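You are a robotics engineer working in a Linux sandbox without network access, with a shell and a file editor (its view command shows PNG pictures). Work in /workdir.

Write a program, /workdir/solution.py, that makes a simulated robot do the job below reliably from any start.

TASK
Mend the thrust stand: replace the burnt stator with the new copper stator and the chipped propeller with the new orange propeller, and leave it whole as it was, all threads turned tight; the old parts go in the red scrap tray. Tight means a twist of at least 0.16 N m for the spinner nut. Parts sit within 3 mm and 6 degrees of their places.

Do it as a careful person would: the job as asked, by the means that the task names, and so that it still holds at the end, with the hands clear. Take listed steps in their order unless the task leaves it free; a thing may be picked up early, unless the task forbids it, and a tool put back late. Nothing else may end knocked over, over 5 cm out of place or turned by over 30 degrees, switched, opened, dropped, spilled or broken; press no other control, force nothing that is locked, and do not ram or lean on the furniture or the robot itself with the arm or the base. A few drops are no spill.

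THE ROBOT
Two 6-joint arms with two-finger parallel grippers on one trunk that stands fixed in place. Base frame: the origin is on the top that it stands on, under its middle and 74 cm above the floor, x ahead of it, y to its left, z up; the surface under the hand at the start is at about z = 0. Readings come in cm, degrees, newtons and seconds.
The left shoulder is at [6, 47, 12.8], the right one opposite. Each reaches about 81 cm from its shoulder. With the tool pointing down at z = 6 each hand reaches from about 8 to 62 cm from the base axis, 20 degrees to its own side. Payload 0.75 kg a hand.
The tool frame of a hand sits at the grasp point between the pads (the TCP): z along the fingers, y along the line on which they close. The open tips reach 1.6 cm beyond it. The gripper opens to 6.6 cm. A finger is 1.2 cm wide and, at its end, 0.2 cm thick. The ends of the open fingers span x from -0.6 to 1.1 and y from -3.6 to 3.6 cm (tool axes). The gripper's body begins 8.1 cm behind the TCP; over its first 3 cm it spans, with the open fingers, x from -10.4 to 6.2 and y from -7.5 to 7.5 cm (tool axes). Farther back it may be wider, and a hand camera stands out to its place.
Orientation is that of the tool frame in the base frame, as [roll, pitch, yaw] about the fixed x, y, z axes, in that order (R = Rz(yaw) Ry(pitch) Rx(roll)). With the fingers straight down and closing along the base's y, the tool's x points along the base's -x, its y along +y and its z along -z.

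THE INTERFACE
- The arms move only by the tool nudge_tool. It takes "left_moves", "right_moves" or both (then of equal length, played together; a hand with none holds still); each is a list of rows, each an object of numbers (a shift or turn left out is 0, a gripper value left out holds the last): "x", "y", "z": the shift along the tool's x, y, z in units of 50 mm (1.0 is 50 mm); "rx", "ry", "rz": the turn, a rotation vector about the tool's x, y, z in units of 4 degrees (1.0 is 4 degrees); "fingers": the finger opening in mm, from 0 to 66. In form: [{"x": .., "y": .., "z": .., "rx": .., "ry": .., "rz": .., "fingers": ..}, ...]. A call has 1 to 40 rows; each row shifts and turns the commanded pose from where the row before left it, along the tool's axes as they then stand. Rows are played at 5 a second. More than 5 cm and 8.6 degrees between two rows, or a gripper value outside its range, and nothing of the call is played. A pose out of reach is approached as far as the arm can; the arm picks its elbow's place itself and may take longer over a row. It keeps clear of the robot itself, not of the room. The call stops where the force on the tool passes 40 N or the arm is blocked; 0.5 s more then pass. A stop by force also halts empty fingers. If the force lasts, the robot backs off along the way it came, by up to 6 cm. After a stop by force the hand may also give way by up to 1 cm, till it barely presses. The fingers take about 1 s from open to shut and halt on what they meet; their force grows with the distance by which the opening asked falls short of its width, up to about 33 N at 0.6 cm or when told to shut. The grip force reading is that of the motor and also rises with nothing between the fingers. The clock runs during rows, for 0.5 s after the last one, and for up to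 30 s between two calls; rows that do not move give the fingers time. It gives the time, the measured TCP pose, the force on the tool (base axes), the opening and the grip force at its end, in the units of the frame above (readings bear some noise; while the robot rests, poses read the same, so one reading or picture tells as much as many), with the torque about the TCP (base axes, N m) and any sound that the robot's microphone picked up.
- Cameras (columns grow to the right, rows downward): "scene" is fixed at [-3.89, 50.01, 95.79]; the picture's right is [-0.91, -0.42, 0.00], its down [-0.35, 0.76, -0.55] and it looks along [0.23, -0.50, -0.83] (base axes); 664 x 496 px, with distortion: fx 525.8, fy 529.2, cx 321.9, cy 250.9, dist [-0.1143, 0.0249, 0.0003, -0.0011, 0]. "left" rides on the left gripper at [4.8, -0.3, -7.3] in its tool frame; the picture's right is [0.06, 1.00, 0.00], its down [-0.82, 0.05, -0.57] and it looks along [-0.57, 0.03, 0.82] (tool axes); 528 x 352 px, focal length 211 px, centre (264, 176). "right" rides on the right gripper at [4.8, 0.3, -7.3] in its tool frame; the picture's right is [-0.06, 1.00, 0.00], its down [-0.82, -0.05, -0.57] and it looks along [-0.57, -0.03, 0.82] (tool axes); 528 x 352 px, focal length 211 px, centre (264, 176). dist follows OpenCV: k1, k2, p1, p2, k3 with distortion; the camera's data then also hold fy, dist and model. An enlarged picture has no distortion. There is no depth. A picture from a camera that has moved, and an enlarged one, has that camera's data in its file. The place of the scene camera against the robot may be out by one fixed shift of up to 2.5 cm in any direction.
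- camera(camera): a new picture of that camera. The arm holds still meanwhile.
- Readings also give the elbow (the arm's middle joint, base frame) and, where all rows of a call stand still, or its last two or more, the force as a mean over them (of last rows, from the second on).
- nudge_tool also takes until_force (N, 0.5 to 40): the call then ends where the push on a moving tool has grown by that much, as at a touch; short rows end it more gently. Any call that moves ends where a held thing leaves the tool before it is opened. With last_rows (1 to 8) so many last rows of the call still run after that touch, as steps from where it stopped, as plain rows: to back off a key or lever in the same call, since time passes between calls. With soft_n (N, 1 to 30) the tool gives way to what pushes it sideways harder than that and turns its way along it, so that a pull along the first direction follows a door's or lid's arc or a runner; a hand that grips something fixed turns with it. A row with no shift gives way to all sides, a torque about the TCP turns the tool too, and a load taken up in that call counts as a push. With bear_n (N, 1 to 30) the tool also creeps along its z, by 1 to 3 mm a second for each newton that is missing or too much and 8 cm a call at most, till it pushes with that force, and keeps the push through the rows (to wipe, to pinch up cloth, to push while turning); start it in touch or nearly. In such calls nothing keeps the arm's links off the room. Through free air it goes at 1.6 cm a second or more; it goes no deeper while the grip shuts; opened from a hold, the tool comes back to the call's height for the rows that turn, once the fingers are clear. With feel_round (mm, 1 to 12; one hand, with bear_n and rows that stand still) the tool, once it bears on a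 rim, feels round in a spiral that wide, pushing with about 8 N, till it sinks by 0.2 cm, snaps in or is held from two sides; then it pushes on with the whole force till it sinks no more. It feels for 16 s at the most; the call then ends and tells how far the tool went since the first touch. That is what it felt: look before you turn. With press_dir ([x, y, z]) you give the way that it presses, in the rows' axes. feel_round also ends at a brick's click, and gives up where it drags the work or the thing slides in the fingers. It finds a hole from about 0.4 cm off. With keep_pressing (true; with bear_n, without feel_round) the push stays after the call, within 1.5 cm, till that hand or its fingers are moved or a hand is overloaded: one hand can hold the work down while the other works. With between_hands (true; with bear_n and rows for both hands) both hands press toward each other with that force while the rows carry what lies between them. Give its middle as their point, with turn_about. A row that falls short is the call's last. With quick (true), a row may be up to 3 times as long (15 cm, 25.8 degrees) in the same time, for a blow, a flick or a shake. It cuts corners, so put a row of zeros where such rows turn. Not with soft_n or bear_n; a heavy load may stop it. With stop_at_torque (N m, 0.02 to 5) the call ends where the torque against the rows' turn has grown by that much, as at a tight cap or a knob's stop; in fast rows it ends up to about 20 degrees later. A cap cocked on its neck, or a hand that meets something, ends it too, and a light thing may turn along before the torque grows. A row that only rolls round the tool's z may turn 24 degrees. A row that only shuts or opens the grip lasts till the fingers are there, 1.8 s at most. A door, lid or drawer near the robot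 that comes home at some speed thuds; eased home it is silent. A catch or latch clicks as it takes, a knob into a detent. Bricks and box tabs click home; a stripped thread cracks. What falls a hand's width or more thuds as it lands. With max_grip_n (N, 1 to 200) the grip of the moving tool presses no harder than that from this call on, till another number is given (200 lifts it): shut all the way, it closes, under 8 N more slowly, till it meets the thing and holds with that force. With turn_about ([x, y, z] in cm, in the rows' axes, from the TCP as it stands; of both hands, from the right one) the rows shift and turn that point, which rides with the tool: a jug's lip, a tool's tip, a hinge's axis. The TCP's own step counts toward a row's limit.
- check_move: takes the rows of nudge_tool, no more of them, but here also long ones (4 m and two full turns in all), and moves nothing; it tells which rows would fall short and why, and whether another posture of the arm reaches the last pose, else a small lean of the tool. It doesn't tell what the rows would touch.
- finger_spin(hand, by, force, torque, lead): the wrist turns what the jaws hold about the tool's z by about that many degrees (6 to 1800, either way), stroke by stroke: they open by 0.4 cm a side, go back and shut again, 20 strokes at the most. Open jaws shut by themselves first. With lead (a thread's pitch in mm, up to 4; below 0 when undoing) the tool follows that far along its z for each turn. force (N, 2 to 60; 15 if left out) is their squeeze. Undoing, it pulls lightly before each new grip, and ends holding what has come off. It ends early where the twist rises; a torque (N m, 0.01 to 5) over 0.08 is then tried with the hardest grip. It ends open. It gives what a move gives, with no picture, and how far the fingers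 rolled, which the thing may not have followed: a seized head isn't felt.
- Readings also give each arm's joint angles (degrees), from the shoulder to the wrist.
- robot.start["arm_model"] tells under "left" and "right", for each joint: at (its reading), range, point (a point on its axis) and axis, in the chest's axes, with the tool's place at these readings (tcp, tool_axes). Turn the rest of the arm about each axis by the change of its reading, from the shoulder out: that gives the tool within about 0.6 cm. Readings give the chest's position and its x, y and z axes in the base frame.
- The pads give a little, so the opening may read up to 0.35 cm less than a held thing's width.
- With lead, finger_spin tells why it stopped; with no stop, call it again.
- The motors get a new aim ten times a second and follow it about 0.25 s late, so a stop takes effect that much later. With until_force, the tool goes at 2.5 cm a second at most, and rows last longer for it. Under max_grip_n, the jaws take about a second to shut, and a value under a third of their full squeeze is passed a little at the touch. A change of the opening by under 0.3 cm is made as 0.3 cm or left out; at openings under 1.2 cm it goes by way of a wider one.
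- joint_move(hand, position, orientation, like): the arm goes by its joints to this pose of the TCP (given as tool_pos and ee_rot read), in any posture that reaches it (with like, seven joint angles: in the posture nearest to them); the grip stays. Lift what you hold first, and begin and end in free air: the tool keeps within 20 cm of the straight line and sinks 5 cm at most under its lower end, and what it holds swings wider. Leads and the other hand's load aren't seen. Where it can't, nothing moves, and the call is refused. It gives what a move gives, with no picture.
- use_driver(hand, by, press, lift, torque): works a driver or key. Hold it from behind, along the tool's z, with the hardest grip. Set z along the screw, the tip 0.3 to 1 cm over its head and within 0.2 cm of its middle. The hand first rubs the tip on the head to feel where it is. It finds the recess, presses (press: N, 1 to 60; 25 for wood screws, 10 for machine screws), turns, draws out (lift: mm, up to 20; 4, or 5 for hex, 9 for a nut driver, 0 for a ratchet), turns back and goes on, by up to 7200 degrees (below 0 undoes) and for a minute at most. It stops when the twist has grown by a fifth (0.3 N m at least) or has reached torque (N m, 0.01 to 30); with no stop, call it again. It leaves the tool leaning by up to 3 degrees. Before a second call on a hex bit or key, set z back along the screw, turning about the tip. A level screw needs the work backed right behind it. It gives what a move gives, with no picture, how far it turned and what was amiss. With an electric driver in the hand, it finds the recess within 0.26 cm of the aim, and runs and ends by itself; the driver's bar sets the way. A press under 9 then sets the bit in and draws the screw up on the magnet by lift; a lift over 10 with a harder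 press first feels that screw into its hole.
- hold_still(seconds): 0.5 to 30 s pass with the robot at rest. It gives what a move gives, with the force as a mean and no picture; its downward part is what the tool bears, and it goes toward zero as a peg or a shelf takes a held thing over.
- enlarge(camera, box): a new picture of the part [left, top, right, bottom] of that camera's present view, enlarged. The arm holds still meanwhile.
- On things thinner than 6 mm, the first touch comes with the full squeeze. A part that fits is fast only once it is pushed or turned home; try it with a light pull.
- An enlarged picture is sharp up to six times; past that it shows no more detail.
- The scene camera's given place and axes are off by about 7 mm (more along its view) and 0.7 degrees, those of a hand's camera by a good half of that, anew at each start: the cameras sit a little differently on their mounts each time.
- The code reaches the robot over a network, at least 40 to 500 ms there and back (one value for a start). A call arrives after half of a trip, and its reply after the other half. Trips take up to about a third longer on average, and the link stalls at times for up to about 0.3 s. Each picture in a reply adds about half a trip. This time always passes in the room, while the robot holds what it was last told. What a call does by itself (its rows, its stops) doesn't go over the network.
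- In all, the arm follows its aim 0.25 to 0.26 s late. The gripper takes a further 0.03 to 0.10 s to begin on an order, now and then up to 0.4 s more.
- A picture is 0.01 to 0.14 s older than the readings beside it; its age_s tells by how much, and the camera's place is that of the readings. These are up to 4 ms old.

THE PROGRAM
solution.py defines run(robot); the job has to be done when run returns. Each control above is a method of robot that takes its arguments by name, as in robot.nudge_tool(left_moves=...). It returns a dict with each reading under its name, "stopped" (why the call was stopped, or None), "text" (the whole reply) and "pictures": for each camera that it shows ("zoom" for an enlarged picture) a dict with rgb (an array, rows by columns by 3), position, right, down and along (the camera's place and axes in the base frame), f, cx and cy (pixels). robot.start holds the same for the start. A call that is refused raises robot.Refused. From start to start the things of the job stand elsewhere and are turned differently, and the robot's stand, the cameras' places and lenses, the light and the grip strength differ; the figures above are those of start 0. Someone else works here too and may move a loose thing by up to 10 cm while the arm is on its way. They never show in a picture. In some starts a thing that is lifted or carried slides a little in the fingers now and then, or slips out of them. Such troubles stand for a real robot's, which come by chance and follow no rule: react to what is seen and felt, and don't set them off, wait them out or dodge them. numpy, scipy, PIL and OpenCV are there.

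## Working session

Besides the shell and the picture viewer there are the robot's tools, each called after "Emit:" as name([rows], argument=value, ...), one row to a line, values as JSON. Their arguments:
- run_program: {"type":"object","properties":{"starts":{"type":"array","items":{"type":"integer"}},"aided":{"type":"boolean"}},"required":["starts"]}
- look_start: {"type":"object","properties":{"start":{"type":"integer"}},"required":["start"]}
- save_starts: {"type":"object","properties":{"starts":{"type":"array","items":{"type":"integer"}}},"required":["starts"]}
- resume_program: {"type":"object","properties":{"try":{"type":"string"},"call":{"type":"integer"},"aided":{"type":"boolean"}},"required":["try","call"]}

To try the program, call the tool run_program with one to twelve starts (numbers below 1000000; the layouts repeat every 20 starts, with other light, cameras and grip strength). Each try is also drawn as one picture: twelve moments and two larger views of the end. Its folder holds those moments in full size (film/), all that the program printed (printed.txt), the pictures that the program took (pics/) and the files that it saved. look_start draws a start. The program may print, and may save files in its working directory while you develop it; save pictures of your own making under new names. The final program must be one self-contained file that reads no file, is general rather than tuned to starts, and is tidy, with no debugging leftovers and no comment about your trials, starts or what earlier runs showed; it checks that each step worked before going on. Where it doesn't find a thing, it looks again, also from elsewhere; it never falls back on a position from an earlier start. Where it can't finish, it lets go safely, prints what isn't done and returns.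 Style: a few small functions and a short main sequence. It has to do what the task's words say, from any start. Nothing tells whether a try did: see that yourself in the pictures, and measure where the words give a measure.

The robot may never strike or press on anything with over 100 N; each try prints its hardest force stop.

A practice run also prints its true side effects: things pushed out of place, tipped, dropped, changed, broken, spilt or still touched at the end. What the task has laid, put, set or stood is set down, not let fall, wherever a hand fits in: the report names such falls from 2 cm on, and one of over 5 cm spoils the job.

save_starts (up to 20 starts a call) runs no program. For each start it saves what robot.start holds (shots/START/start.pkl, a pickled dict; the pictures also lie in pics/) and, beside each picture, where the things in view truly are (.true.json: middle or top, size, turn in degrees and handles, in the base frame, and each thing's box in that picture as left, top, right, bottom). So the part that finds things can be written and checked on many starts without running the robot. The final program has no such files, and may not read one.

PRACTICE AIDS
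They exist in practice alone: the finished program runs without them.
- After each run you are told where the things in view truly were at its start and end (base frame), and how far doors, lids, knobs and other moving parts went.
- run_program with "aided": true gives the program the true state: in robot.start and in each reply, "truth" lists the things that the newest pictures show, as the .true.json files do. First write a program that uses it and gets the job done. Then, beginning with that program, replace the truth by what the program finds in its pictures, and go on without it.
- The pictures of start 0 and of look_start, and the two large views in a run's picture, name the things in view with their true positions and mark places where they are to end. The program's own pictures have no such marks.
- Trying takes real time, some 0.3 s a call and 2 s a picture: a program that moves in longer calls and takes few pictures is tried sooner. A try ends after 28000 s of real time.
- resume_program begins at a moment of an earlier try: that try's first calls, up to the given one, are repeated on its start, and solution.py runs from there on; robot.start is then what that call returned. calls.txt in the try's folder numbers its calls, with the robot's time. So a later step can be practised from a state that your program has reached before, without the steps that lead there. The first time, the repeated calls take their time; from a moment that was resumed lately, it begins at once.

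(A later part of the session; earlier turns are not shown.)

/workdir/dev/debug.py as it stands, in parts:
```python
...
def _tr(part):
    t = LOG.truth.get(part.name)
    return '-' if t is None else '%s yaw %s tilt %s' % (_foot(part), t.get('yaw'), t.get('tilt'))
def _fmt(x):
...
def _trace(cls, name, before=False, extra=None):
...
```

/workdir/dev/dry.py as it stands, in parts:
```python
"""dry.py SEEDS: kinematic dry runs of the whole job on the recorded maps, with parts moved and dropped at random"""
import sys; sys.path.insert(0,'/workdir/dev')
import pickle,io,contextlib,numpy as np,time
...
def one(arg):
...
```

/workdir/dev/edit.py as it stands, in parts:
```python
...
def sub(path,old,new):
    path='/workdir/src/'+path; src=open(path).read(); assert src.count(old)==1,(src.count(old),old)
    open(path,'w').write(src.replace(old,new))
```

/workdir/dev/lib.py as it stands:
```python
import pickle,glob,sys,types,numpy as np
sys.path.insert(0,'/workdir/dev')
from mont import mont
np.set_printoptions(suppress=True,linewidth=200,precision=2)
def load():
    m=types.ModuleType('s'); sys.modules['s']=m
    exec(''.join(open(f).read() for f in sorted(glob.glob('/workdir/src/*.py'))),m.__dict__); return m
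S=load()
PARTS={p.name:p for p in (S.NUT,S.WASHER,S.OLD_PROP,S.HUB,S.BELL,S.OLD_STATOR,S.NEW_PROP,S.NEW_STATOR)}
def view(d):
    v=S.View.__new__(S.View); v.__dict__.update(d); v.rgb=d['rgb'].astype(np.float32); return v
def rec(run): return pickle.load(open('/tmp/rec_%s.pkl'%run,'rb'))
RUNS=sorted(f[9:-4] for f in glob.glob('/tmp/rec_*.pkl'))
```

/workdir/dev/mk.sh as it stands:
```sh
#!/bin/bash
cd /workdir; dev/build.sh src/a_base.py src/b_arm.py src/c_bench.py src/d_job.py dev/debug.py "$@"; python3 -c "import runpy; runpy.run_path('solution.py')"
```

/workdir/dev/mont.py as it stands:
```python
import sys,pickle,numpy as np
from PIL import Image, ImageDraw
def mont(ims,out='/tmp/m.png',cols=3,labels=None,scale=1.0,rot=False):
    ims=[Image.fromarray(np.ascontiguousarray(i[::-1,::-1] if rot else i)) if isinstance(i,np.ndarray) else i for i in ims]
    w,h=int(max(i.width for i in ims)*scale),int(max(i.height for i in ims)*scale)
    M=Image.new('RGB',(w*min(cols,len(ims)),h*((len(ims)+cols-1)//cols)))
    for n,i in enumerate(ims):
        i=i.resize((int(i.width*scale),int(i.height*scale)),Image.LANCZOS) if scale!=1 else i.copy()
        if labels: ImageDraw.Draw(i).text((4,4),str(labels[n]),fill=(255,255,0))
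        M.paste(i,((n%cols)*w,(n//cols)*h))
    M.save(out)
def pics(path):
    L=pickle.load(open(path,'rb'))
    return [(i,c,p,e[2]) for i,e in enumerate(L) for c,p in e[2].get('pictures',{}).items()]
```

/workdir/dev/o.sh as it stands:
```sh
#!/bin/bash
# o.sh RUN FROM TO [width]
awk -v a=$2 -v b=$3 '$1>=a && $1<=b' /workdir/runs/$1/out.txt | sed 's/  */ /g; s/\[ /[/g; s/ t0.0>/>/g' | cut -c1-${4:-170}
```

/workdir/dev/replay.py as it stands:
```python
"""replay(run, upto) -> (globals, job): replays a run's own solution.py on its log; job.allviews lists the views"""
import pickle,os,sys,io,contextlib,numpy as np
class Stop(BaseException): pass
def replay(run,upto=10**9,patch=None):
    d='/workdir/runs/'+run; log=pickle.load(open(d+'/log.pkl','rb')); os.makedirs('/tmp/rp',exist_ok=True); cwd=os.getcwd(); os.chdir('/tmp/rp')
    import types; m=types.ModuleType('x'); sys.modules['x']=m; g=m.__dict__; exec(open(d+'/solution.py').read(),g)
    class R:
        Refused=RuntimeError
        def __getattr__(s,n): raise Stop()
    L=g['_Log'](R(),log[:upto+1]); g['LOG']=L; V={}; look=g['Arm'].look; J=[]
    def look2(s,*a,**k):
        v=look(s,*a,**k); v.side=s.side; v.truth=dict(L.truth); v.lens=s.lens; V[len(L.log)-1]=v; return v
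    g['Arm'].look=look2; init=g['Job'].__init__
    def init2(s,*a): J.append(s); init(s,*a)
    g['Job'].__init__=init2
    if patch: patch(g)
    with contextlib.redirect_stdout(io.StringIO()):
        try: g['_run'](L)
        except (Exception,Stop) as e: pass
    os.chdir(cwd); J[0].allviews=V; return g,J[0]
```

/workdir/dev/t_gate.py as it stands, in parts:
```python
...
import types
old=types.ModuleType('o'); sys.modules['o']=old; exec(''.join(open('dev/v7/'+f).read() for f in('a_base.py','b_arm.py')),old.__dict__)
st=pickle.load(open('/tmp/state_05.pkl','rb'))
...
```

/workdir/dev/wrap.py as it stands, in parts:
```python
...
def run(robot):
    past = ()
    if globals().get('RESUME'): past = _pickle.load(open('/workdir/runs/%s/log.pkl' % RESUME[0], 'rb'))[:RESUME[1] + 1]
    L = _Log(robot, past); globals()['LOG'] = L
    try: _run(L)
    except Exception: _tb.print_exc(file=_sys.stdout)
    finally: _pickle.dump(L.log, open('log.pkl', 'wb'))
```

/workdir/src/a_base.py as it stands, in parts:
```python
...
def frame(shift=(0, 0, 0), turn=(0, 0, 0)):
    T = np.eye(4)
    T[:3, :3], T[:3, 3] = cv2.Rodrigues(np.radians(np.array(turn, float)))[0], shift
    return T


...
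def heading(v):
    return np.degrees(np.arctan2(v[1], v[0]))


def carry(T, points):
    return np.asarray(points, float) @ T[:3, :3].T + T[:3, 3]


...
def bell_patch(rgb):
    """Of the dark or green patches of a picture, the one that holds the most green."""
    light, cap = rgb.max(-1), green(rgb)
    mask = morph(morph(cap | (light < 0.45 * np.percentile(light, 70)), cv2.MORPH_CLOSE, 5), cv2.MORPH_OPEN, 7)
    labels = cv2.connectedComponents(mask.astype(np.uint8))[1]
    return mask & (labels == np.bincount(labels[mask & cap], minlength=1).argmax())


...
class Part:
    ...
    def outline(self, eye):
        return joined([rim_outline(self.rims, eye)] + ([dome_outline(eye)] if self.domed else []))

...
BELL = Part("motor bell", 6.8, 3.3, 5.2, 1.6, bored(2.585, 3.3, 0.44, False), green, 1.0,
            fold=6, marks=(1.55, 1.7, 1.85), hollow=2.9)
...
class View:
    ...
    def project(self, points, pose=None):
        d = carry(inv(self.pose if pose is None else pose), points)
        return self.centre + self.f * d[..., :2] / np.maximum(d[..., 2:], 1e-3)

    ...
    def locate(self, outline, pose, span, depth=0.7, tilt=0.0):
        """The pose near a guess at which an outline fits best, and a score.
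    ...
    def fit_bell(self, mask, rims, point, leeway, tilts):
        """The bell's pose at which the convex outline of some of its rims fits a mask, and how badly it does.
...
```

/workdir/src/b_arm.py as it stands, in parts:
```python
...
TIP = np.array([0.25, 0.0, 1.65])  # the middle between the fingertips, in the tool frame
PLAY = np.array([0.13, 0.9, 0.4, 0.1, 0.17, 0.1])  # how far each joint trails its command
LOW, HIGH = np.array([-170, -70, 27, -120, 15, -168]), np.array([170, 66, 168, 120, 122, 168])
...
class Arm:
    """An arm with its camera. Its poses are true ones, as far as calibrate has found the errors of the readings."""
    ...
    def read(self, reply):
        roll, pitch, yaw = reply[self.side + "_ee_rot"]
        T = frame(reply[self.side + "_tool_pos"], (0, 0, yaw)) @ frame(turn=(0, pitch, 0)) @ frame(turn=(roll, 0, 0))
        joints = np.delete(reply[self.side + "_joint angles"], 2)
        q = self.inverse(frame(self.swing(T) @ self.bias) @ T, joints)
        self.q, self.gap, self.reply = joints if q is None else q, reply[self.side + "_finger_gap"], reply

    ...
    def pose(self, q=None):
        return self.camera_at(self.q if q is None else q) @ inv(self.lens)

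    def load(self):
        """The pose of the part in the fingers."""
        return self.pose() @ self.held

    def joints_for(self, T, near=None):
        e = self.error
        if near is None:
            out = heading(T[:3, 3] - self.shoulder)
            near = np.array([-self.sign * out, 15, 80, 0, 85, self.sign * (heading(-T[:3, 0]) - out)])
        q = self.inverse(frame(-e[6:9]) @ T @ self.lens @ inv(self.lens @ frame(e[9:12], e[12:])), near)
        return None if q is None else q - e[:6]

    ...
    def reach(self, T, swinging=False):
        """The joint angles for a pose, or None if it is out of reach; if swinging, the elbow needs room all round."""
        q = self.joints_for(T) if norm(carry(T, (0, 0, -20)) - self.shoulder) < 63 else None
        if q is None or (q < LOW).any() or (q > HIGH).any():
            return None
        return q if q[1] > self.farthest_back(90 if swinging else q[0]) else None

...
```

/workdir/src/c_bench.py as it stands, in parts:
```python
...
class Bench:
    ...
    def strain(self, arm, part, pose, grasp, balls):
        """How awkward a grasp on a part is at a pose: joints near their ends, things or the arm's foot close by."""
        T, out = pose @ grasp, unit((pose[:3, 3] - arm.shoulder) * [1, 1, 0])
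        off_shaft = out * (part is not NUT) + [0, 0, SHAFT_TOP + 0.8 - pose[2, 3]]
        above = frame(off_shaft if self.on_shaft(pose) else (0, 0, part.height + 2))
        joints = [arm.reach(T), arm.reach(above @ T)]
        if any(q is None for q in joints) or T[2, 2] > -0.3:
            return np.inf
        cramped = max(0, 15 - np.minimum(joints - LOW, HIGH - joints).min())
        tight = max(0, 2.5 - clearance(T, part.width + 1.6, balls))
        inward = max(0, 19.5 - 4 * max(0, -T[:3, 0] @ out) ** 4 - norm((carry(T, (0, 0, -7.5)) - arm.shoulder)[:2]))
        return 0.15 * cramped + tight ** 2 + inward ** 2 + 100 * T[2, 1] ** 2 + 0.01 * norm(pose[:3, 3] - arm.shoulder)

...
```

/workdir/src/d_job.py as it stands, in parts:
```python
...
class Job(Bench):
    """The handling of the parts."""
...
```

```bash
cd /workdir; python3 - <<'E'
import sys; sys.path.insert(0,'/workdir/dev')
from edit import *
sub('c_bench.py','''        if any(q is None for q in joints) or T[2, 2] > -0.3:''','''        if any(q is None for q in joints) or carry(T, [(-10.4, 0, -8.1), (6.2, 0, -8.1)])[:, 2].min() < 1.5:''')
E
cat > /tmp/dbg.py <<'E'
import sys,os; sys.path.insert(0,'/workdir/dev'); os.environ['FLIP']='2'
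import dry,numpy as np
S=dry.S
tr=S.Arm.travel; go=S.Arm.go_to; ON=[0]
to=S.Job.turn_over
def to2(J):
    ON[0]=1; print('TURN',J.places[S.BELL][:3,3],J.places[S.BELL][:3,2],file=sys.stderr); to(J)
S.Job.turn_over=to2
def go2(a,T):
    go(a,T)
    if ON[0]: print('  ',a.side,S.carry(T,S.TIP).round(),T[:3,2].round(2),'reach',a.reach(T) is not None,a.q.round(),file=sys.stderr)
S.Arm.go_to=go2
print(dry.one((int(sys.argv[1]),0)))
E
python3 /tmp/dbg.py 11 2>&1 | awk '/TURN/{p=($0 ~ /-1[67]\./)} p' | head -60
```

```text
TURN [ 34.77 -17.71   1.3 ] [-0.2   0.46  0.87]
   left [24. 30. 18.] [-0. -0. -1.] reach True [ 42. -20. 115.   1.  83.  42.]
   left [32. 38. 24.] [ 0.  0. -1.] reach True [ 19. -15. 100.   1.  93.  18.]
   left [32. 38. 24.] [ 0.  0. -1.] reach True [ 19. -15. 100.   1.  93.  18.]
   right [ 32. -38.  24.] [ 0.  0. -1.] reach True [ 20. -15. 101.  -2.  95.  22.]
   right [ 34. -17.  18.] [ 0.2  -0.46 -0.87] reach True [ 59.  22.  70. -27. 105. 124.]
   right [ 34. -17.   7.] [ 0.2  -0.46 -0.87] reach True [ 59.  27.  84. -26.  88. 132.]
   right [ 34. -17.   3.] [ 0.2  -0.46 -0.87] reach True [ 59.  30.  87. -26.  82. 134.]
   right [ 34. -17.  18.] [ 0.2  -0.46 -0.87] reach True [ 59.  22.  70. -27. 105. 124.]
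   right [38. -2. 42.] [-0.  1.  0.] reach True [37.  9. 80. 87. 53.  4.]
   right [38. -2. 42.] [-0.  1.  0.] reach True [37.  9. 80. 87. 53.  4.]
   left [32. 38. 24.] [ 0. -0. -1.] reach True [ 19. -15. 100.   1.  93.  18.]
   left [38.  6. 42.] [-0. -1.  0.] reach True [ 31.   3.  87.  91.  57. -90.]
   left [38.  6. 42.] [-0. -1.  0.] reach True [ 31.   3.  87.  91.  57. -90.]
   left [38.  6. 42.] [ 0. -1. -0.] reach True [ 31.   3.  87.  91.  57. -90.]
   left [38.  1. 42.] [-0. -1.  0.] reach True [ 37.   8.  80.  90.  50. -88.]
   left [38.  1. 42.] [-0. -1.  0.] reach True [ 37.   8.  80.  90.  50. -88.]
   left [38.  1. 42.] [ 0. -1.  0.] reach True [ 37.   8.  80.  90.  50. -88.]
   left [37.  0. 42.] [-0. -1.  0.] reach True [ 39.   9.  80.  90.  49. -88.]
   left [38. -1. 42.] [-0. -1.  0.] reach False [ 39.  69.  23.  54.  75. -17.]
   right [38. -7. 42.] [ 0.  1. -0.] reach True [31.  3. 87. 88. 59.  2.]
   right [ 32. -38.  24.] [ 0.  0. -1.] reach True [ 20. -15. 101.  -2.  95.  22.]
   right [ 32. -38.  24.] [ 0.  0. -1.] reach True [ 20. -15. 101.  -2.  95.  22.]
   left [43. -4. 18.] [-0.32 -0.73 -0.61] reach True [ 39.  49.  33.  51.  80. -11.]
   left [39.  1. 31.] [-0.32 -0.73 -0.61] reach True [38. 37. 31. 52. 91. -1.]
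   left [23. 23. 31.] [-0.32 -0.73 -0.61] reach True [ 19. -20. 107.  54.  94. -27.]
   left [23. 23. 18.] [-0.32 -0.73 -0.61] reach True [ 19. -16. 128.  54.  78. -47.]
   left [12. 12. 18.] [ 0.32 -0.61 -0.73] reach True [  92.  -25.  131.  -31.   38. -105.]
   left [12. 11. 31.] [ 0.32 -0.61 -0.73] reach True [  92.  -25.  106.  -21.   59. -119.]
   left [16. -7. 31.] [ 0.32 -0.61 -0.73] reach True [  86.   12.   67.  -17.   60. -126.]
   left [16. -7. 18.] [ 0.32 -0.61 -0.73] reach True [  86.   12.   91.  -24.   38. -115.]
   left [16. -7. 18.] [ 0.32 -0.61 -0.73] reach True [  86.   12.   91.  -24.   38. -115.]
   left [16. -7. 19.] [ 0.32 -0.61 -0.73] reach True [  86.   12.   91.  -24.   38. -115.]
   left [18. -8. 18.] [ 0.32 -0.61 -0.73] reach True [  84.   14.   88.  -21.   37. -119.]
   left [18. -8. -0.] [ 0.32 -0.61 -0.73] reach False [ 84.  30. 102. -64.  14. -73.]
TURN [ 35.33 -16.29   2.25] [ 0.85 -0.19  0.5 ]
   left [25. 30. 18.] [-0. -0. -1.] reach True [ 43. -20. 115.   1.  83. -48.]
   left [32. 38. 24.] [ 0.  0. -1.] reach True [ 19. -15. 100.   1.  93.  18.]
   left [32. 38. 24.] [ 0.  0. -1.] reach True [ 19. -15. 100.   1.  93.  18.]
   right [ 32. -38.  24.] [ 0.  0. -1.] reach True [ 20. -15. 101.  -2.  95.  22.]
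   right [ 37. -17.  18.] [ 0.09 -0.02 -1.  ] reach True [  47.   13.   79.   -6.   86. -118.]
   right [ 37. -17.   7.] [ 0.09 -0.02 -1.  ] reach True [  47.   17.   95.   -6.   66. -117.]
   right [ 37. -17.   3.] [ 0.09 -0.02 -1.  ] reach True [  47.   21.   98.   -7.   59. -116.]
   right [ 37. -17.  18.] [ 0.09 -0.02 -1.  ] reach True [  47.   13.   79.   -6.   86. -118.]
   right [38. -1. 35.] [ 0.    0.84 -0.54] reach True [ 41.  15.  63.  42.  64. -52.]
   right [38. -1. 35.] [ 0.    0.84 -0.54] reach True [ 41.  15.  63.  42.  64. -52.]
   left [32. 38. 24.] [ 0. -0. -1.] reach True [ 19. -15. 100.   1.  93.  18.]
   left [38.  5. 40.] [ 0.   -0.84 -0.54] reach True [36. 12. 56. 46. 73. 39.]
   left [38.  5. 40.] [ 0.   -0.84 -0.54] reach True [36. 12. 56. 46. 73. 39.]
   left [38.  5. 40.] [ 0.   -0.84 -0.54] reach True [36. 12. 56. 46. 73. 39.]
   left [38.  1. 37.] [ 0.   -0.84 -0.54] reach True [41. 16. 56. 44. 67. 39.]
   left [38.  1. 37.] [ 0.   -0.84 -0.54] reach True [41. 16. 56. 44. 67. 39.]
   left [38.  1. 37.] [ 0.   -0.84 -0.54] reach True [41. 16. 56. 44. 67. 39.]
   left [38. -1. 36.] [ 0.   -0.84 -0.54] reach True [42. 18. 55. 43. 66. 40.]
   left [38. -1. 36.] [ 0.   -0.84 -0.54] reach True [42. 18. 55. 43. 66. 40.]
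   right [38. -5. 38.] [ 0.    0.84 -0.54] reach True [ 37.  10.  64.  44.  70. -52.]
   right [ 32. -38.  24.] [ 0.  0. -1.] reach True [ 20. -15. 101.  -2.  95.  22.]
   right [ 32. -38.  24.] [ 0.  0. -1.] reach True [ 20. -15. 101.  -2.  95.  22.]
   left [38. -1. 36.] [ 0.   -0.84 -0.54] reach True [43. 20. 54. 43. 65. 40.]
   left [25. 27. 18.] [ 0. -0. -1.] reach True [ 48. -16. 111.   1.  82. -43.]
```

```bash
cd /workdir; cat > /tmp/ik.py <<'E'
import sys; sys.path.insert(0,'/workdir/dev')
from lib import *
st=pickle.load(open('/tmp/state_11.pkl','rb'))
class R: start=st['start']; Refused=RuntimeError
J=S.Job(R()); rng=np.random.default_rng(0)
for a in J.arms:
    a.edge=100; bad=np.zeros(4); n=np.zeros(4)
    for i in range(1500):
        q=rng.uniform([-20,-20,40,-100,25,-160],[120,55,140,100,115,160]); T=a.pose(q); t=np.degrees(np.arccos(-T[2,2]))
        if t>100: continue
        r=a.joints_for(T); k=int(t//25); n[k]+=1; bad[k]+= r is None or abs(r-q).max()>1
    print(a.side,bad,n)
E
python3 /tmp/ik.py; python3 - <<'E'
import sys; sys.path.insert(0,'/workdir/dev')
from edit import *
sub('b_arm.py','''            out = heading(T[:3, 3] - self.shoulder)
            near = np.array([-self.sign * out, 15, 80, 0, 85, self.sign * (heading(-T[:3, 0]) - out)])
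''','''            out, yaw = heading(T[:3, 3] - self.shoulder), heading([T[1, 1] - T[0, 0], -T[0, 1] - T[1, 0]])
            near = np.array([-self.sign * out, 15, 80, 0, 85, self.sign * (yaw - out)])
''')
E
python3 /tmp/ik.py
```

```text
left [0. 0. 0. 2.] [149. 377. 507. 385.]
right [0. 0. 0. 2.] [150. 391. 508. 367.]
left [0. 0. 0. 0.] [149. 377. 507. 385.]
right [0. 0. 0. 0.] [150. 391. 508. 367.]
```

```bash
cd /workdir; for r in 191 194 198 199; do grep -m1 "inspect motor bell.*3.000 -> None" runs/028_start$r/out.txt | cut -c1-170; done; cat dev/build.sh; tail -3 runs/028_start191/calls.txt | cut -c1-200; sed -n 278,282p runs/028_start191/calls.txt | cut -c1-200; FLIP=2 python3 dev/dry.py 0 1 2 8 11 14 18 19 2>&1 | cut -c1-500
```

```text
 279        inspect motor bell <[  6.00  24.50   0.00] 0.0 t0.0> 3.000 -> None score 0.15 truth [  6.50  24.50   0.95] yaw -157.0 tilt 90
 406        inspect motor bell <[ 19.00 -20.50   0.00] 0.0 t0.0> 3.000 -> None score 0.33 truth [ 17.80 -20.50   0.95] yaw -103.0 tilt 155
 405        inspect motor bell <[ 18.50 -21.00   0.00] 0.0 t0.0> 3.000 -> None score 0.17 truth [ 18.30 -21.10   0.85] yaw -7.0 tilt 90
 452        inspect motor bell <[ 55.50  52.00   0.00] 0.0 t0.0> 3.000 -> None score 0.15 truth [ 54.60  52.30   0.95] yaw 85.0 tilt 90
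#!/bin/bash
cd /workdir; cat "$@" dev/wrap.py > solution.py
377 625.3 s enlarge
378 625.9 s camera
379 630.2 s nudge_tool
278 488.0 s enlarge
279 488.6 s enlarge
280 489.1 s camera
281 493.7 s nudge_tool
282 494.5 s nudge_tool
2 0 {'leaflet': (0.0, 'flip [36. 10.] yaw 223 tilt 70', [36, 11, 8]), 'limit': (1.0, 'flip [36. 10.] yaw 223 tilt 70', [44, 22, 32])} [] []
8 0 {'table': (-4.1, 'flip [49. -7.] yaw 214 tilt 70', [49, -6, 3]), 'leaflet': (0.0, 'flip [49. -7.] yaw 214 tilt 70', [49, -6, 5])} [] []
11 0 {'leaflet': (0.6, 'flip [ 43. -12.] yaw 179 tilt 90', [43, -12, 3])} [] []
14 0 {'leaflet': (0.0, 'flip [ 42. -13.] yaw 240 tilt 150', [43, -13, 9]), 'pole': (-1.7, 'flip [12.  1.] yaw 322 tilt 90', [12, 1, 3])} [] []
18 0 {'limit': (1.0, 'flip [47.  3.] yaw 233 tilt 150', [43, 5, 23])} [] []
19 0 {'table': (-1.1, 'flip [51. -9.] yaw 208 tilt 90', [51, -8, 3]), 'leaflet': (0.0, 'flip [51. -9.] yaw 208 tilt 90', [51, -8, 4])} [] []
6 runs
```

```bash
cd /workdir; python3 /tmp/dbg.py 8 2>&1 | awk '/TURN/{p=($0 ~ /\[ *(49|50)\./)} p' | head -40; python3 - <<'E'
s=open('/workdir/dev/wrap.py').read()
s=s.replace("""    if globals().get('RESUME'): past = _pickle.load(open('/workdir/runs/%s/log.pkl' % RESUME[0], 'rb'))[:RESUME[1] + 1]
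""","""    if globals().get('RESUME'): past = _pickle.load(open('/workdir/runs/%s/log.pkl' % RESUME[0], 'rb'))[:RESUME[1] + 1]
    for name, k in globals().get('RESUMES', ()):
        log = _pickle.load(open('/workdir/runs/%s/log.pkl' % name, 'rb'))[:k + 1]
        if abs(log[-1][2]['time_s'] - robot.start['time_s']) < 1: past = log; break
""")
open('/workdir/dev/wrap.py','w').write(s)
E
cat > /tmp/res.py <<'E'
RESUMES=[('028_start191',279),('028_start194',406),('028_start198',405),('028_start199',452)]
_trace(Bench, 'confirm_tumbled', extra=lambda s, r, g: '%s truth %s' % (_fmt(s.places[BELL] @ frame((0, 0, 1.65))), _tr(BELL)))
E
dev/mk.sh dev/drop4.py /tmp/res.py
```

```text
TURN [49.21 16.29  2.25] [-0.17 -0.85  0.5 ]
   right [ 44. -27.  18.] [ 0.  0. -1.] reach True [ 29.  13.  78.   3.  88. -59.]
   right [ 32. -38.  24.] [ 0.  0. -1.] reach True [ 19. -15. 101.   3.  94.  21.]
   right [ 32. -38.  24.] [ 0.  0. -1.] reach True [ 19. -15. 101.   3.  94.  21.]
   left [32. 38. 24.] [ 0. -0. -1.] reach True [ 19. -16. 102.  -2.  96.  20.]
   left [32. 38. 31.] [ 0. -0. -1.] reach True [ 19. -13.  85.  -2. 110.  19.]
   left [42. 19. 31.] [-0.02 -0.09 -1.  ] reach True [ 35.  28.  30.   4. 122. 117.]
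   left [49. 14. 18.] [-0.02 -0.09 -1.  ] reach True [ 35.  39.  36.   3. 105. 116.]
   left [49. 14.  7.] [-0.02 -0.09 -1.  ] reach True [ 35.  37.  62.   3.  81. 114.]
   left [49. 14.  3.] [-0.02 -0.09 -1.  ] reach True [ 35.  39.  66.   3.  75. 113.]
   left [49. 14. 18.] [-0.02 -0.09 -1.  ] reach True [ 35.  39.  36.   3. 105. 116.]
   left [42. 19. 31.] [-0.02 -0.09 -1.  ] reach True [ 35.  28.  30.   4. 122. 117.]
   left [38.  1. 35.] [-0.   -0.84 -0.54] reach True [ 41.  13.  65.  43.  65. -54.]
   left [38.  1. 35.] [-0.   -0.84 -0.54] reach True [ 41.  13.  65.  43.  65. -54.]
   left [38.  1. 35.] [-0.   -0.84 -0.54] reach True [ 41.  13.  65.  43.  65. -54.]
   right [ 32. -38.  24.] [ 0.  0. -1.] reach True [ 19. -15. 101.   3.  94.  21.]
   right [38. -5. 40.] [ 0.    0.84 -0.54] reach True [36. 12. 56. 47. 74. 41.]
   right [38. -5. 40.] [ 0.    0.84 -0.54] reach True [36. 12. 56. 47. 74. 41.]
   right [38. -5. 40.] [ 0.    0.84 -0.54] reach True [36. 12. 56. 47. 74. 41.]
   right [38. -1. 37.] [ 0.    0.84 -0.54] reach True [41. 16. 56. 46. 68. 42.]
   right [38. -1. 37.] [ 0.    0.84 -0.54] reach True [41. 16. 56. 46. 68. 42.]
   right [38. -1. 37.] [ 0.    0.84 -0.54] reach True [41. 16. 56. 46. 68. 42.]
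   right [38.  1. 36.] [ 0.    0.84 -0.54] reach True [43. 18. 55. 45. 66. 43.]
   right [38.  1. 36.] [ 0.    0.84 -0.54] reach True [43. 18. 55. 45. 66. 43.]
   left [38.  5. 38.] [ 0.   -0.84 -0.54] reach True [ 37.   9.  66.  44.  71. -55.]
   left [32. 38. 24.] [ 0.  0. -1.] reach True [ 19. -16. 102.  -2.  96.  20.]
   left [32. 38. 24.] [ 0.  0. -1.] reach True [ 19. -16. 102.  -2.  96.  20.]
   right [38.  1. 36.] [ 0.    0.84 -0.54] reach True [43. 19. 54. 45. 66. 43.]
   right [ 44. -24.  19.] [ 0.  0. -1.] reach True [ 32.  16.  73.   3.  90. -56.]
   right [ 44. -24.  19.] [ 0.  0. -1.] reach True [ 32.  16.  73.   3.  90. -56.]
   right [ 44. -24.  19.] [ 0.  0. -1.] reach True [ 32.  16.  73.   3.  90. -56.]
   right [ 44. -27.  18.] [ 0.  0. -1.] reach True [ 29.  13.  78.   3.  88. -59.]
   right [ 44. -27.   6.] [ 0.  0. -1.] reach True [ 29.  18.  95.   3.  65. -59.]
```

```bash
cd /workdir; python3 - <<'E'
import sys; sys.path.insert(0,'/workdir/dev')
from edit import *
sub('c_bench.py','''carry(T, [(-10.4, 0, -8.1), (6.2, 0, -8.1)])[:, 2].min() < 1.5:''','''carry(T, BODY)[:, 2].min() < 1:''')
sub('b_arm.py','''PLAY = np''','''BODY = list(product((-10.4, 6.2), (-7.5, 7.5), [-8.1]))  # the corners of the gripper's body
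PLAY = np''')
E
dev/mk.sh dev/drop4.py /tmp/res.py
```

```text
(no output)
```

Emit:
resume_program(try="028_start191", call=279, aided=true)

```text
start 191: the program crashed; ended at 489 s after 0 calls; force stops 0; side effects: none; picture: runs/029_start191/film.png
truly, at the start (base frame, cm): new copper stator middle [17.3, -23.6, 1.2], turned 103.0 degrees; motor bell middle [30.0, 2.0, 8.5], turned -90.0 degrees; knurled drive hub middle [30.0, 2.0, 10.7], turned -90.0 degrees; new orange propeller middle [12.3, 3.1, 0.6], turned -74.0 degrees; red prop washer middle [30.0, 2.0, 12.8], turned -90.0 degrees; spinner nut middle [30.0, 2.0, 14.9], turned -90.0 degrees; burnt stator middle [30.0, 2.0, 7.8], turned -90.0 degrees; chipped propeller middle [30.0, 2.0, 11.9], turned -90.0 degrees; red scrap tray top [43.6, 34.5, 0.4], turned -109.0 degrees; red scrap tray middle [43.6, 34.5, 1.5], turned -109.0 degrees; thrust stand leaflet middle [57.7, -5.3, 13.3], turned -92.0 degrees
truly, at the end (base frame, cm): new copper stator middle [17.3, -23.6, 1.2], turned 103.0 degrees; motor bell middle [6.5, 24.5, 2.6], turned -157.0 degrees; knurled drive hub middle [16.5, 23.6, 0.6], turned -90.0 degrees; new orange propeller middle [12.3, 3.1, 0.6], turned -74.0 degrees; red prop washer middle [24.6, 20.6, 0.4], turned -30.0 degrees; spinner nut middle [17.0, 15.5, 1.7], turned -159.0 degrees; burnt stator middle [30.0, 2.0, 7.8], turned -90.0 degrees; chipped propeller middle [40.2, 34.8, 1.0], turned -109.0 degrees; red scrap tray top [43.6, 34.5, 0.4], turned -109.0 degrees; red scrap tray middle [43.6, 34.5, 1.5], turned -109.0 degrees; thrust stand leaflet middle [57.7, -5.3, 13.3], turned -92.0 degrees
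Traceback (most recent call last):
  File "solution.py", line 1526, in run
    if abs(log[-1][2]['time_s'] - robot.start['time_s']) < 1: past = log; break
           ~~~~~~~~~~^^^^^^^^^^
KeyError: 'time_s'
```

```bash
cd /workdir; python3 - <<'E'
s=open('/workdir/dev/wrap.py').read()
s=s.replace("if abs(log[-1][2]['time_s'] - robot.start['time_s']) < 1:","if np.abs(np.subtract(log[-1][2]['pictures']['zoom']['position'], robot.start['pictures']['zoom']['position'])).max() < 0.5:")
open('/workdir/dev/wrap.py','w').write(s)
E
dev/mk.sh dev/drop4.py /tmp/res.py
```

```text
(no output)
```

Emit:
resume_program(try="028_start191", call=279, aided=true)

```text
start 191: the program ran to its end; ended at 1138 s after 372 calls; force stops 0; side effects: none; picture: runs/030_start191/film.png
truly, at the start (base frame, cm): new copper stator middle [17.3, -23.6, 1.2], turned 103.0 degrees; motor bell middle [30.0, 2.0, 8.5], turned -90.0 degrees; knurled drive hub middle [30.0, 2.0, 10.7], turned -90.0 degrees; new orange propeller middle [12.3, 3.1, 0.6], turned -74.0 degrees; red prop washer middle [30.0, 2.0, 12.8], turned -90.0 degrees; spinner nut middle [30.0, 2.0, 14.9], turned -90.0 degrees; burnt stator middle [30.0, 2.0, 7.8], turned -90.0 degrees; chipped propeller middle [30.0, 2.0, 11.9], turned -90.0 degrees; red scrap tray top [43.6, 34.5, 0.4], turned -109.0 degrees; red scrap tray middle [43.6, 34.5, 1.5], turned -109.0 degrees; thrust stand leaflet middle [57.7, -5.3, 13.3], turned -92.0 degrees
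truly, at the end (base frame, cm): new copper stator middle [30.0, 2.0, 7.8], turned 90.0 degrees; motor bell middle [38.2, 14.4, 2.1], turned 63.0 degrees; knurled drive hub middle [16.5, 23.6, 0.6], turned -90.0 degrees; new orange propeller middle [12.3, 3.1, 0.6], turned -74.0 degrees; red prop washer middle [24.6, 20.6, 0.4], turned -30.0 degrees; spinner nut middle [17.0, 15.5, 1.7], turned -159.0 degrees; burnt stator middle [45.6, 33.0, 1.6], turned -19.0 degrees; chipped propeller middle [40.2, 34.8, 1.0], turned -109.0 degrees; red scrap tray top [43.6, 34.5, 0.4], turned -109.0 degrees; red scrap tray middle [43.6, 34.5, 1.5], turned -109.0 degrees
Trying again: emulated slip at [  7.00  21.00   6.00]
Trying again: emulated slip at [ 30.00   4.00  17.00]
Trying again: the motor bell has been moved
Trying again: the motor bell has been moved
Trying again: the motor bell has been moved
Trying again: the motor bell has been moved
Trying again: the motor bell has been moved
Trying again: the motor bell has been moved
Trying again: the motor bell has been moved
Trying again: the motor bell has been moved
Trying again: the motor bell has been moved
Stopped: the motor bell cannot be brought to its place
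Not done: mount the motor bell; mount the knurled drive hub; mount the new orange propeller; mount the red prop washer; mount the spinner nut
```

```bash
cd /workdir; dev/o.sh 030_start191 276 350 190; echo ...; grep -n "slip at" runs/030_start191/out.txt | tail -1; dev/o.sh 030_start191 425 500 190
```

```text
 278 inspect motor bell <[6.00 24.50 0.00] 0.0> 1.600 -> None score 0.17 truth [6.50 24.50 0.95] yaw -157.0 tilt 90
 279 inspect motor bell <[6.00 24.50 0.00] 0.0> 3.000 -> None score 0.15 truth [6.50 24.50 0.95] yaw -157.0 tilt 90
 280 confirm_tumbled <[6.00 24.50 0.00] 0.0> -> True <[5.92 24.57 2.64] -66.9 t84.9> truth [6.50 24.50 0.95] yaw -157.0 tilt 90
 281 overturned -> True truth {'name': 'motor bell', 'centre': [6.5, 24.5, 2.6], 'size': [5.2, 5.2, 3.3], 'yaw': -157.0, 'tilt': 90, 'foot_top_z': [-0.8, 6.0]}
 281 > turn_over t=
 281 plan motor bell <[5.27 26.08 2.49] -66.9 t84.9> (left, right) -> (left, <[-0.79 0.00 2.18] 180.0 t65.0>) 
 285 inspect motor bell <[5.27 26.08 2.49] -66.9 t84.9> 1.200 -> None score 0.24 truth [6.50 24.50 0.95] yaw -157.0 tilt 90
 287 inspect motor bell <[5.27 26.08 2.49] -66.9 t84.9> 0.500 -> <[5.09 26.33 2.34] -67.7 t87.7> score 0.48 truth [6.50 24.50 0.95] yaw -157.0 tilt 90
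 290 settle <[5.98 24.37 3.21] 114.4 t22.7> -> None miss [0.01 -0.03 0.01] tilt 0.3 F [-0.1, 1.4, 0.9]
 291 shut_on motor bell -> None at <[5.83 24.83 1.60] 114.4 t22.9> gap 5.09 F [0.1, 2.0, 1.0] M 0.0
 293 inspect motor bell <[5.10 26.57 4.35] -63.0 t88.3> 0.700 0.900 1.500 -> <[5.10 26.56 4.37] -62.8 t88.4> score 0.45 truth [6.50 24.70 2.95] yaw -156.0 tilt 90
 299 inspect motor bell <[38.17 2.61 34.31] -90.9 t57.7> 2.500 -> <[37.96 2.56 34.63] -90.9 t58.3> score 0.69 truth [38.60 0.70 33.85] yaw 51.0 tilt 56
 301 inspect motor bell <[37.96 2.56 34.63] -90.9 t58.3> 1.200 -> <[37.83 2.41 34.61] -90.9 t56.4> score 0.69 truth [38.60 0.70 33.95] yaw 51.0 tilt 56
 303 inspect motor bell <[37.83 2.41 34.61] -90.9 t56.4> 0.600 -> <[37.82 2.42 34.66] -90.9 t56.2> score 0.71 truth [38.50 0.70 33.95] yaw 52.0 tilt 56
 305 shut_on motor bell -> None at <[37.87 1.27 35.48] -0.2 t56.1> gap 5.09 F [-3.6, -4.2, -0.7] M 0.19
 308 > set_down free_spot t=569.8
 308 free_spot motor bell -> <[17.50 7.00 0.00] 0.0> 
 312 still_free <[17.50 7.00 0.00] 90.0> -> True 
 315 inspect motor bell <[17.57 7.00 3.99] 89.9 t0.5> 0.700 0.900 1.500 -> <[17.58 6.94 3.98] 98.5 t1.1> score 0.66 truth [18.20 6.60 4.15] yaw -113.0 tilt 1
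 317 settle <[17.12 7.07 3.12] 171.6 t0.7> 0.200 0.500 -> None miss [-0.10 -0.07 -0.14] tilt 0.2 F [0.4, 0.5, 0.8]
 320 inspect motor bell <[17.50 7.00 0.00] 90.0> 1.200 -> <[17.53 6.92 -0.13] 89.0> score 0.72 truth [18.00 6.60 0.05] yaw -122.0 tilt 0
 320 set_down -> True 
 320 > find_again motor bell t=
 339 > find motor bell (view, view, view) t=
 339 sightings motor bell (view, view, view) <[17.44 7.00 0.00] 0.0> -> (<[17.50 7.00 0.00] 0.0>) 
 345 inspect motor bell <[17.50 7.00 0.00] 0.0> 1.600 -> <[17.51 6.86 -0.02] 28.8> score 0.77 truth [18.00 6.60 0.05] yaw -122.0 tilt 0
 346 overturned -> False truth {'name': 'motor bell', 'centre': [18.0, 6.6, 1.7], 'size': [5.2, 5.2, 3.3], 'yaw': -122.0, 'tilt': 0, 'foot_top_z': [0.0, 3.3]}
 346 free_spot motor bell -> <[7.50 21.50 0.00] 0.0> 
 346 plan motor bell <[7.50 21.50 0.00] 0.0> (left, right) -> (left, <[-0.22 0.12 3.25] 150.0>) 
 350 inspect motor bell <[17.51 6.86 -0.02] 28.8> 1.200 -> <[17.48 6.95 -0.12] 29.4> score 0.71 truth [18.00 6.60 0.05] yaw -122.0 tilt 0
...
205: 448      ! slide_on Lost('emulated slip at [ 30.00   4.00  17.00]')
 426 inspect new copper stator <[29.47 2.32 6.60] 0.6> 0.500 0.500 -> <[29.46 2.25 6.62] 0.6> score 0.44 truth [30.00 2.00 6.60] yaw 90.0 tilt 0
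 426 confirm_on_shaft new copper stator -> True 
 426 slide_on -> True 
 426 > mount motor bell t=
 426 plan motor bell <[29.57 2.34 6.80] 0.6> (left, right) -> (left, <[-0.22 0.12 3.25] 150.0>) 
 432 inspect motor bell <[7.44 21.45 -0.14] 0.0> 1.200 -> <[7.42 21.45 -0.15] -0.6> score 0.77 truth [8.10 21.20 0.05] yaw -152.0 tilt 0
 434 inspect motor bell <[7.42 21.45 -0.15] -0.6> 0.500 -> <[7.43 21.47 -0.18] -0.0> score 0.80 truth [8.10 21.20 0.05] yaw -152.0 tilt 0
 438 settle <[7.22 21.60 3.07] 150.0> -> None miss [0.01 -0.03 -0.11] tilt 0.7 F [-0.1, 3.4, 2.4]
 439 shut_on motor bell -> None at <[7.39 21.48 1.21] 150.4 t0.2> gap 5.13 F [-0.5, 1.4, 0.8] M -0.01
 441 inspect motor bell <[7.33 21.43 1.75] 0.0 t0.3> 0.700 0.900 1.500 -> <[7.32 21.36 1.89] -0.0 t0.2> score 0.73 truth [8.10 21.10 2.05] yaw -152.0 tilt 0
 441 > slide_on seat t=
 445 inspect motor bell <[30.48 5.78 14.49] 0.4 t1.0> 0.700 0.900 1.500 -> <[30.42 5.77 14.52] 0.5 t1.2> score 0.71 truth [31.10 5.20 14.65] yaw -151.0 tilt 1
 446 sight_shaft -> True score 0.69 d [-0.11 0.12 0.00]
 448 ! slide_on Lost('emulated slip at [30.00 4.00 17.00]')
 448 > find_again motor bell t=822.1
 454 inspect motor bell <[29.45 2.45 6.80] 0.6> 0.500 0.500 -> None score 0.13 truth [38.20 14.40 0.45] yaw 63.0 tilt 168
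 454 confirm_on_shaft motor bell -> False 
 455 confirm_hanging -> False <[7.44 21.45 1.51] 0.0> truth {'name': 'motor bell', 'centre': [38.2, 14.4, 2.1], 'size': [5.2, 5.2, 3.3], 'yaw': 63.0, 'tilt': 168, 'foot_top_z': [-0.1, 4.4]}
 458 inspect motor bell <[29.45 2.45 6.80] 0.6> 0.500 0.500 -> None score 0.14 truth [38.20 14.40 0.45] yaw 63.0 tilt 168
 458 confirm_on_shaft motor bell -> False 
 459 confirm_hanging -> False <[7.44 21.45 1.51] 0.0> truth {'name': 'motor bell', 'centre': [38.2, 14.4, 2.1], 'size': [5.2, 5.2, 3.3], 'yaw': 63.0, 'tilt': 168, 'foot_top_z': [-0.1, 4.4]}
 462 inspect motor bell <[29.45 2.45 6.80] 0.6> 0.500 0.500 -> None score 0.18 truth [38.20 14.40 0.45] yaw 63.0 tilt 168
 462 confirm_on_shaft motor bell -> False 
 463 confirm_hanging -> False <[7.44 21.45 1.51] 0.0> truth {'name': 'motor bell', 'centre': [38.2, 14.4, 2.1], 'size': [5.2, 5.2, 3.3], 'yaw': 63.0, 'tilt': 168, 'foot_top_z': [-0.1, 4.4]}
 472 > find motor bell (view, view, view) t=
 472 sightings motor bell (view, view, view) <[29.93 3.87 0.00] 0.0> -> (<[37.50 14.50 0.00] 0.0>) 
 475 inspect motor bell <[37.50 14.50 0.00] 0.0> 1.600 -> None score 0.34 truth [38.20 14.40 0.45] yaw 63.0 tilt 168
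 476 inspect motor bell <[37.50 14.50 0.00] 0.0> 3.000 -> <[37.85 15.03 0.61] -2.8> score 0.38 truth [38.20 14.40 0.45] yaw 63.0 tilt 168
 477 overturned -> True truth {'name': 'motor bell', 'centre': [38.2, 14.4, 2.1], 'size': [5.2, 5.2, 3.3], 'yaw': 63.0, 'tilt': 168, 'foot_top_z': [-0.1, 4.4]}
 477 > turn_over t=
 477 plan motor bell <[37.85 15.03 0.61] -2.8> (left, right) -> (left, <[-0.12 -0.22 3.25] -120.0>) 
 481 inspect motor bell <[37.85 15.03 0.61] -2.8> 1.200 -> None score 0.32 truth [38.20 14.40 0.45] yaw 63.0 tilt 168
 481 ! turn_over Lost('the motor bell has been moved')
 481 > find_again motor bell t=
 493 > find motor bell (view, view, view) t=
 493 sightings motor bell (view, view, view) <[37.80 15.02 0.00] 0.0> -> (<[38.00 14.50 0.00] 0.0>) 
 496 inspect motor bell <[38.00 14.50 0.00] 0.0> 1.600 -> None score 0.34 truth [38.20 14.40 0.45] yaw 63.0 tilt 168
 497 inspect motor bell <[38.00 14.50 0.00] 0.0> 3.000 -> <[37.85 15.07 0.70] -4.9> score 0.39 truth [38.20 14.40 0.45] yaw 63.0 tilt 168
 498 overturned -> True truth {'name': 'motor bell', 'centre': [38.2, 14.4, 2.1], 'size': [5.2, 5.2, 3.3], 'yaw': 63.0, 'tilt': 168, 'foot_top_z': [-0.1, 4.4]}
 498 > turn_over t=
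 498 plan motor bell <[37.85 15.07 0.70] -4.9> (left, right) -> (left, <[0.00 0.04 3.36] -90.0 t10.0>) 
```

View /workdir/runs/030_start191/film.png

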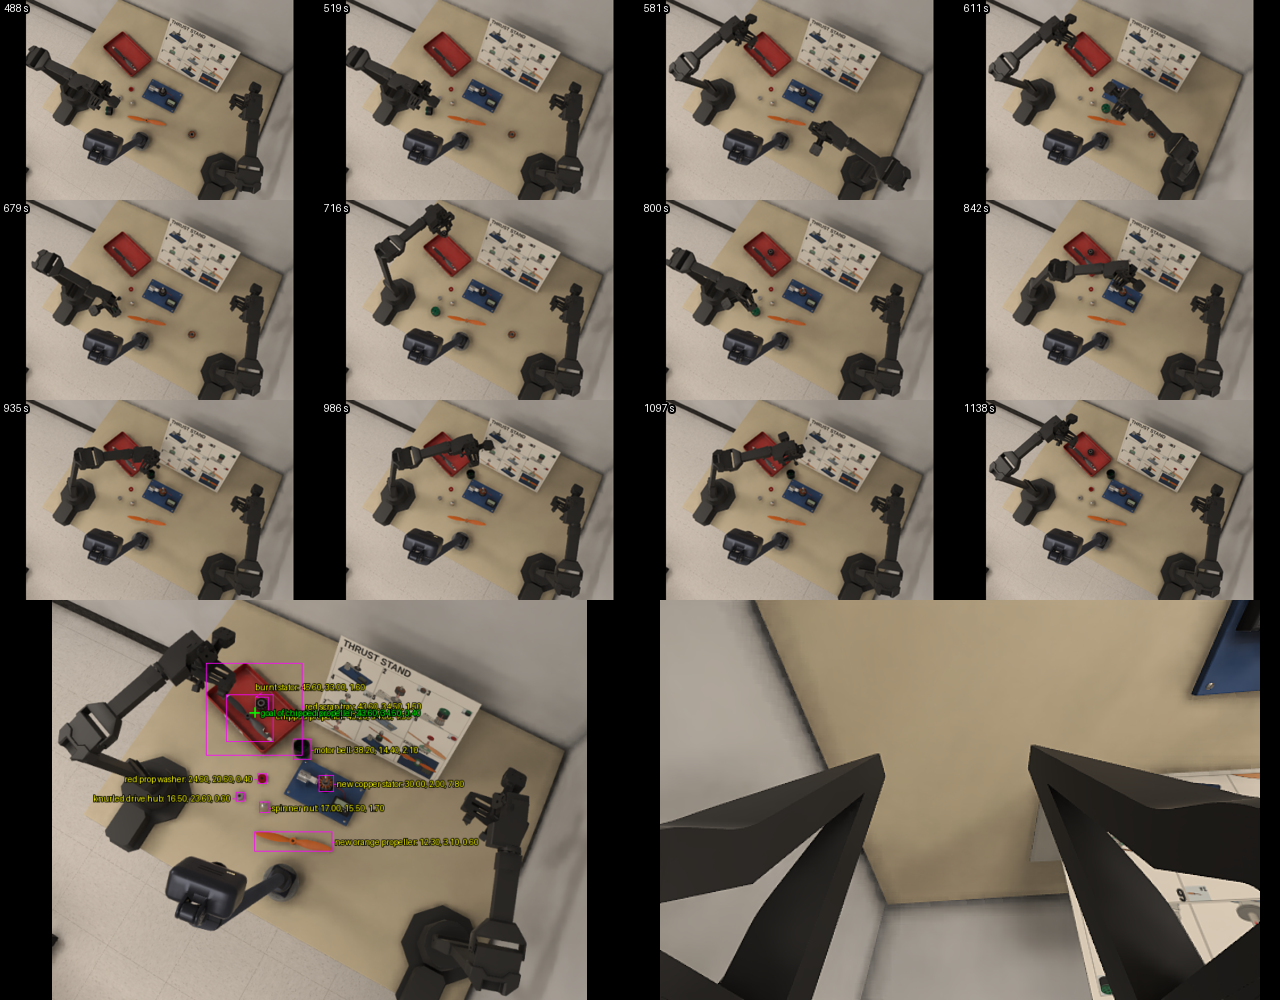

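```bash
cd /workdir; cat > /tmp/t.py <<'E'
import sys; sys.path.insert(0,'/workdir/dev')
from lib import *
from replay import replay
import cv2
g,J=replay('030_start191',500)
pickle.dump({k:dict(rgb=v.rgb.astype(np.uint8),pose=v.pose,f=v.f,centre=v.centre) for k,v in J.allviews.items() if k>470},open('/tmp/v191.pkl','wb'))
E
python3 /tmp/t.py; cat > /tmp/t2.py <<'E'
import sys; sys.path.insert(0,'/workdir/dev')
from lib import *
import cv2
from numpy.linalg import inv
V=pickle.load(open('/tmp/v191.pkl','rb')); ims=[];lab=[]
def show(v,d,pose,l):
    im=d['rgb'].copy()
    for u in v.project(S.carry(pose,S.BELL.outline(S.carry(inv(pose),v.pose[:3,3]))[0])): cv2.circle(im,(int(u[0]),int(u[1])),2,(255,0,255),-1)
    ims.append(im); lab.append(l); print(l,S.carry(pose,(0,0,1.65)),np.degrees(np.arccos(pose[2,2])).round(),S.heading(pose[:3,2]).round())
for k,p,span in((475,(37.5,14.5,0),1.6),(476,(37.5,14.5,0),3),(481,(37.85,15.03,.61),1.2)):
    v=view(V[k])
    for tilt in(0,4,8):
        pose,s=v.locate(S.BELL.outline,S.frame(p),span,0.7,tilt); show(v,V[k],pose,'%d t%d %.2f'%(k,tilt,s))
    pose,c=v.fit_bell(S.bell_patch(v.rgb),S.BELL_CAP+S.BELL_FOOT,np.array(p)*[1,1,0],0.1,[25,90,155]); show(v,V[k],pose@S.FLIP,'%d hull %.0f'%(k,c))
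mont(ims,'/tmp/m.png',4,lab,0.6)
E
python3 /tmp/t2.py
```

```text
475 t0 0.34 [37.83 15.05  2.32] 0.0 0.0
475 t4 0.58 [37.63 14.82  2.2 ] 12.0 47.0
475 t8 0.59 [37.63 14.82  2.21] 12.0 48.0
475 hull 167 [37.66 14.49  2.94] 35.0 80.0
476 t0 0.38 [37.85 15.03  2.26] 0.0 0.0
476 t4 0.60 [37.6  14.81  2.29] 13.0 47.0
476 t8 0.62 [37.59 14.81  2.32] 13.0 46.0
476 hull 182 [37.65 14.44  2.98] 37.0 80.0
481 t0 0.32 [37.83 15.14  1.86] 0.0 0.0
481 t4 0.32 [37.81 15.12  1.83] 1.0 31.0
481 t8 0.32 [37.8  15.15  1.85] 1.0 -31.0
481 hull 217 [37.67 14.48  3.18] 56.0 75.0
```

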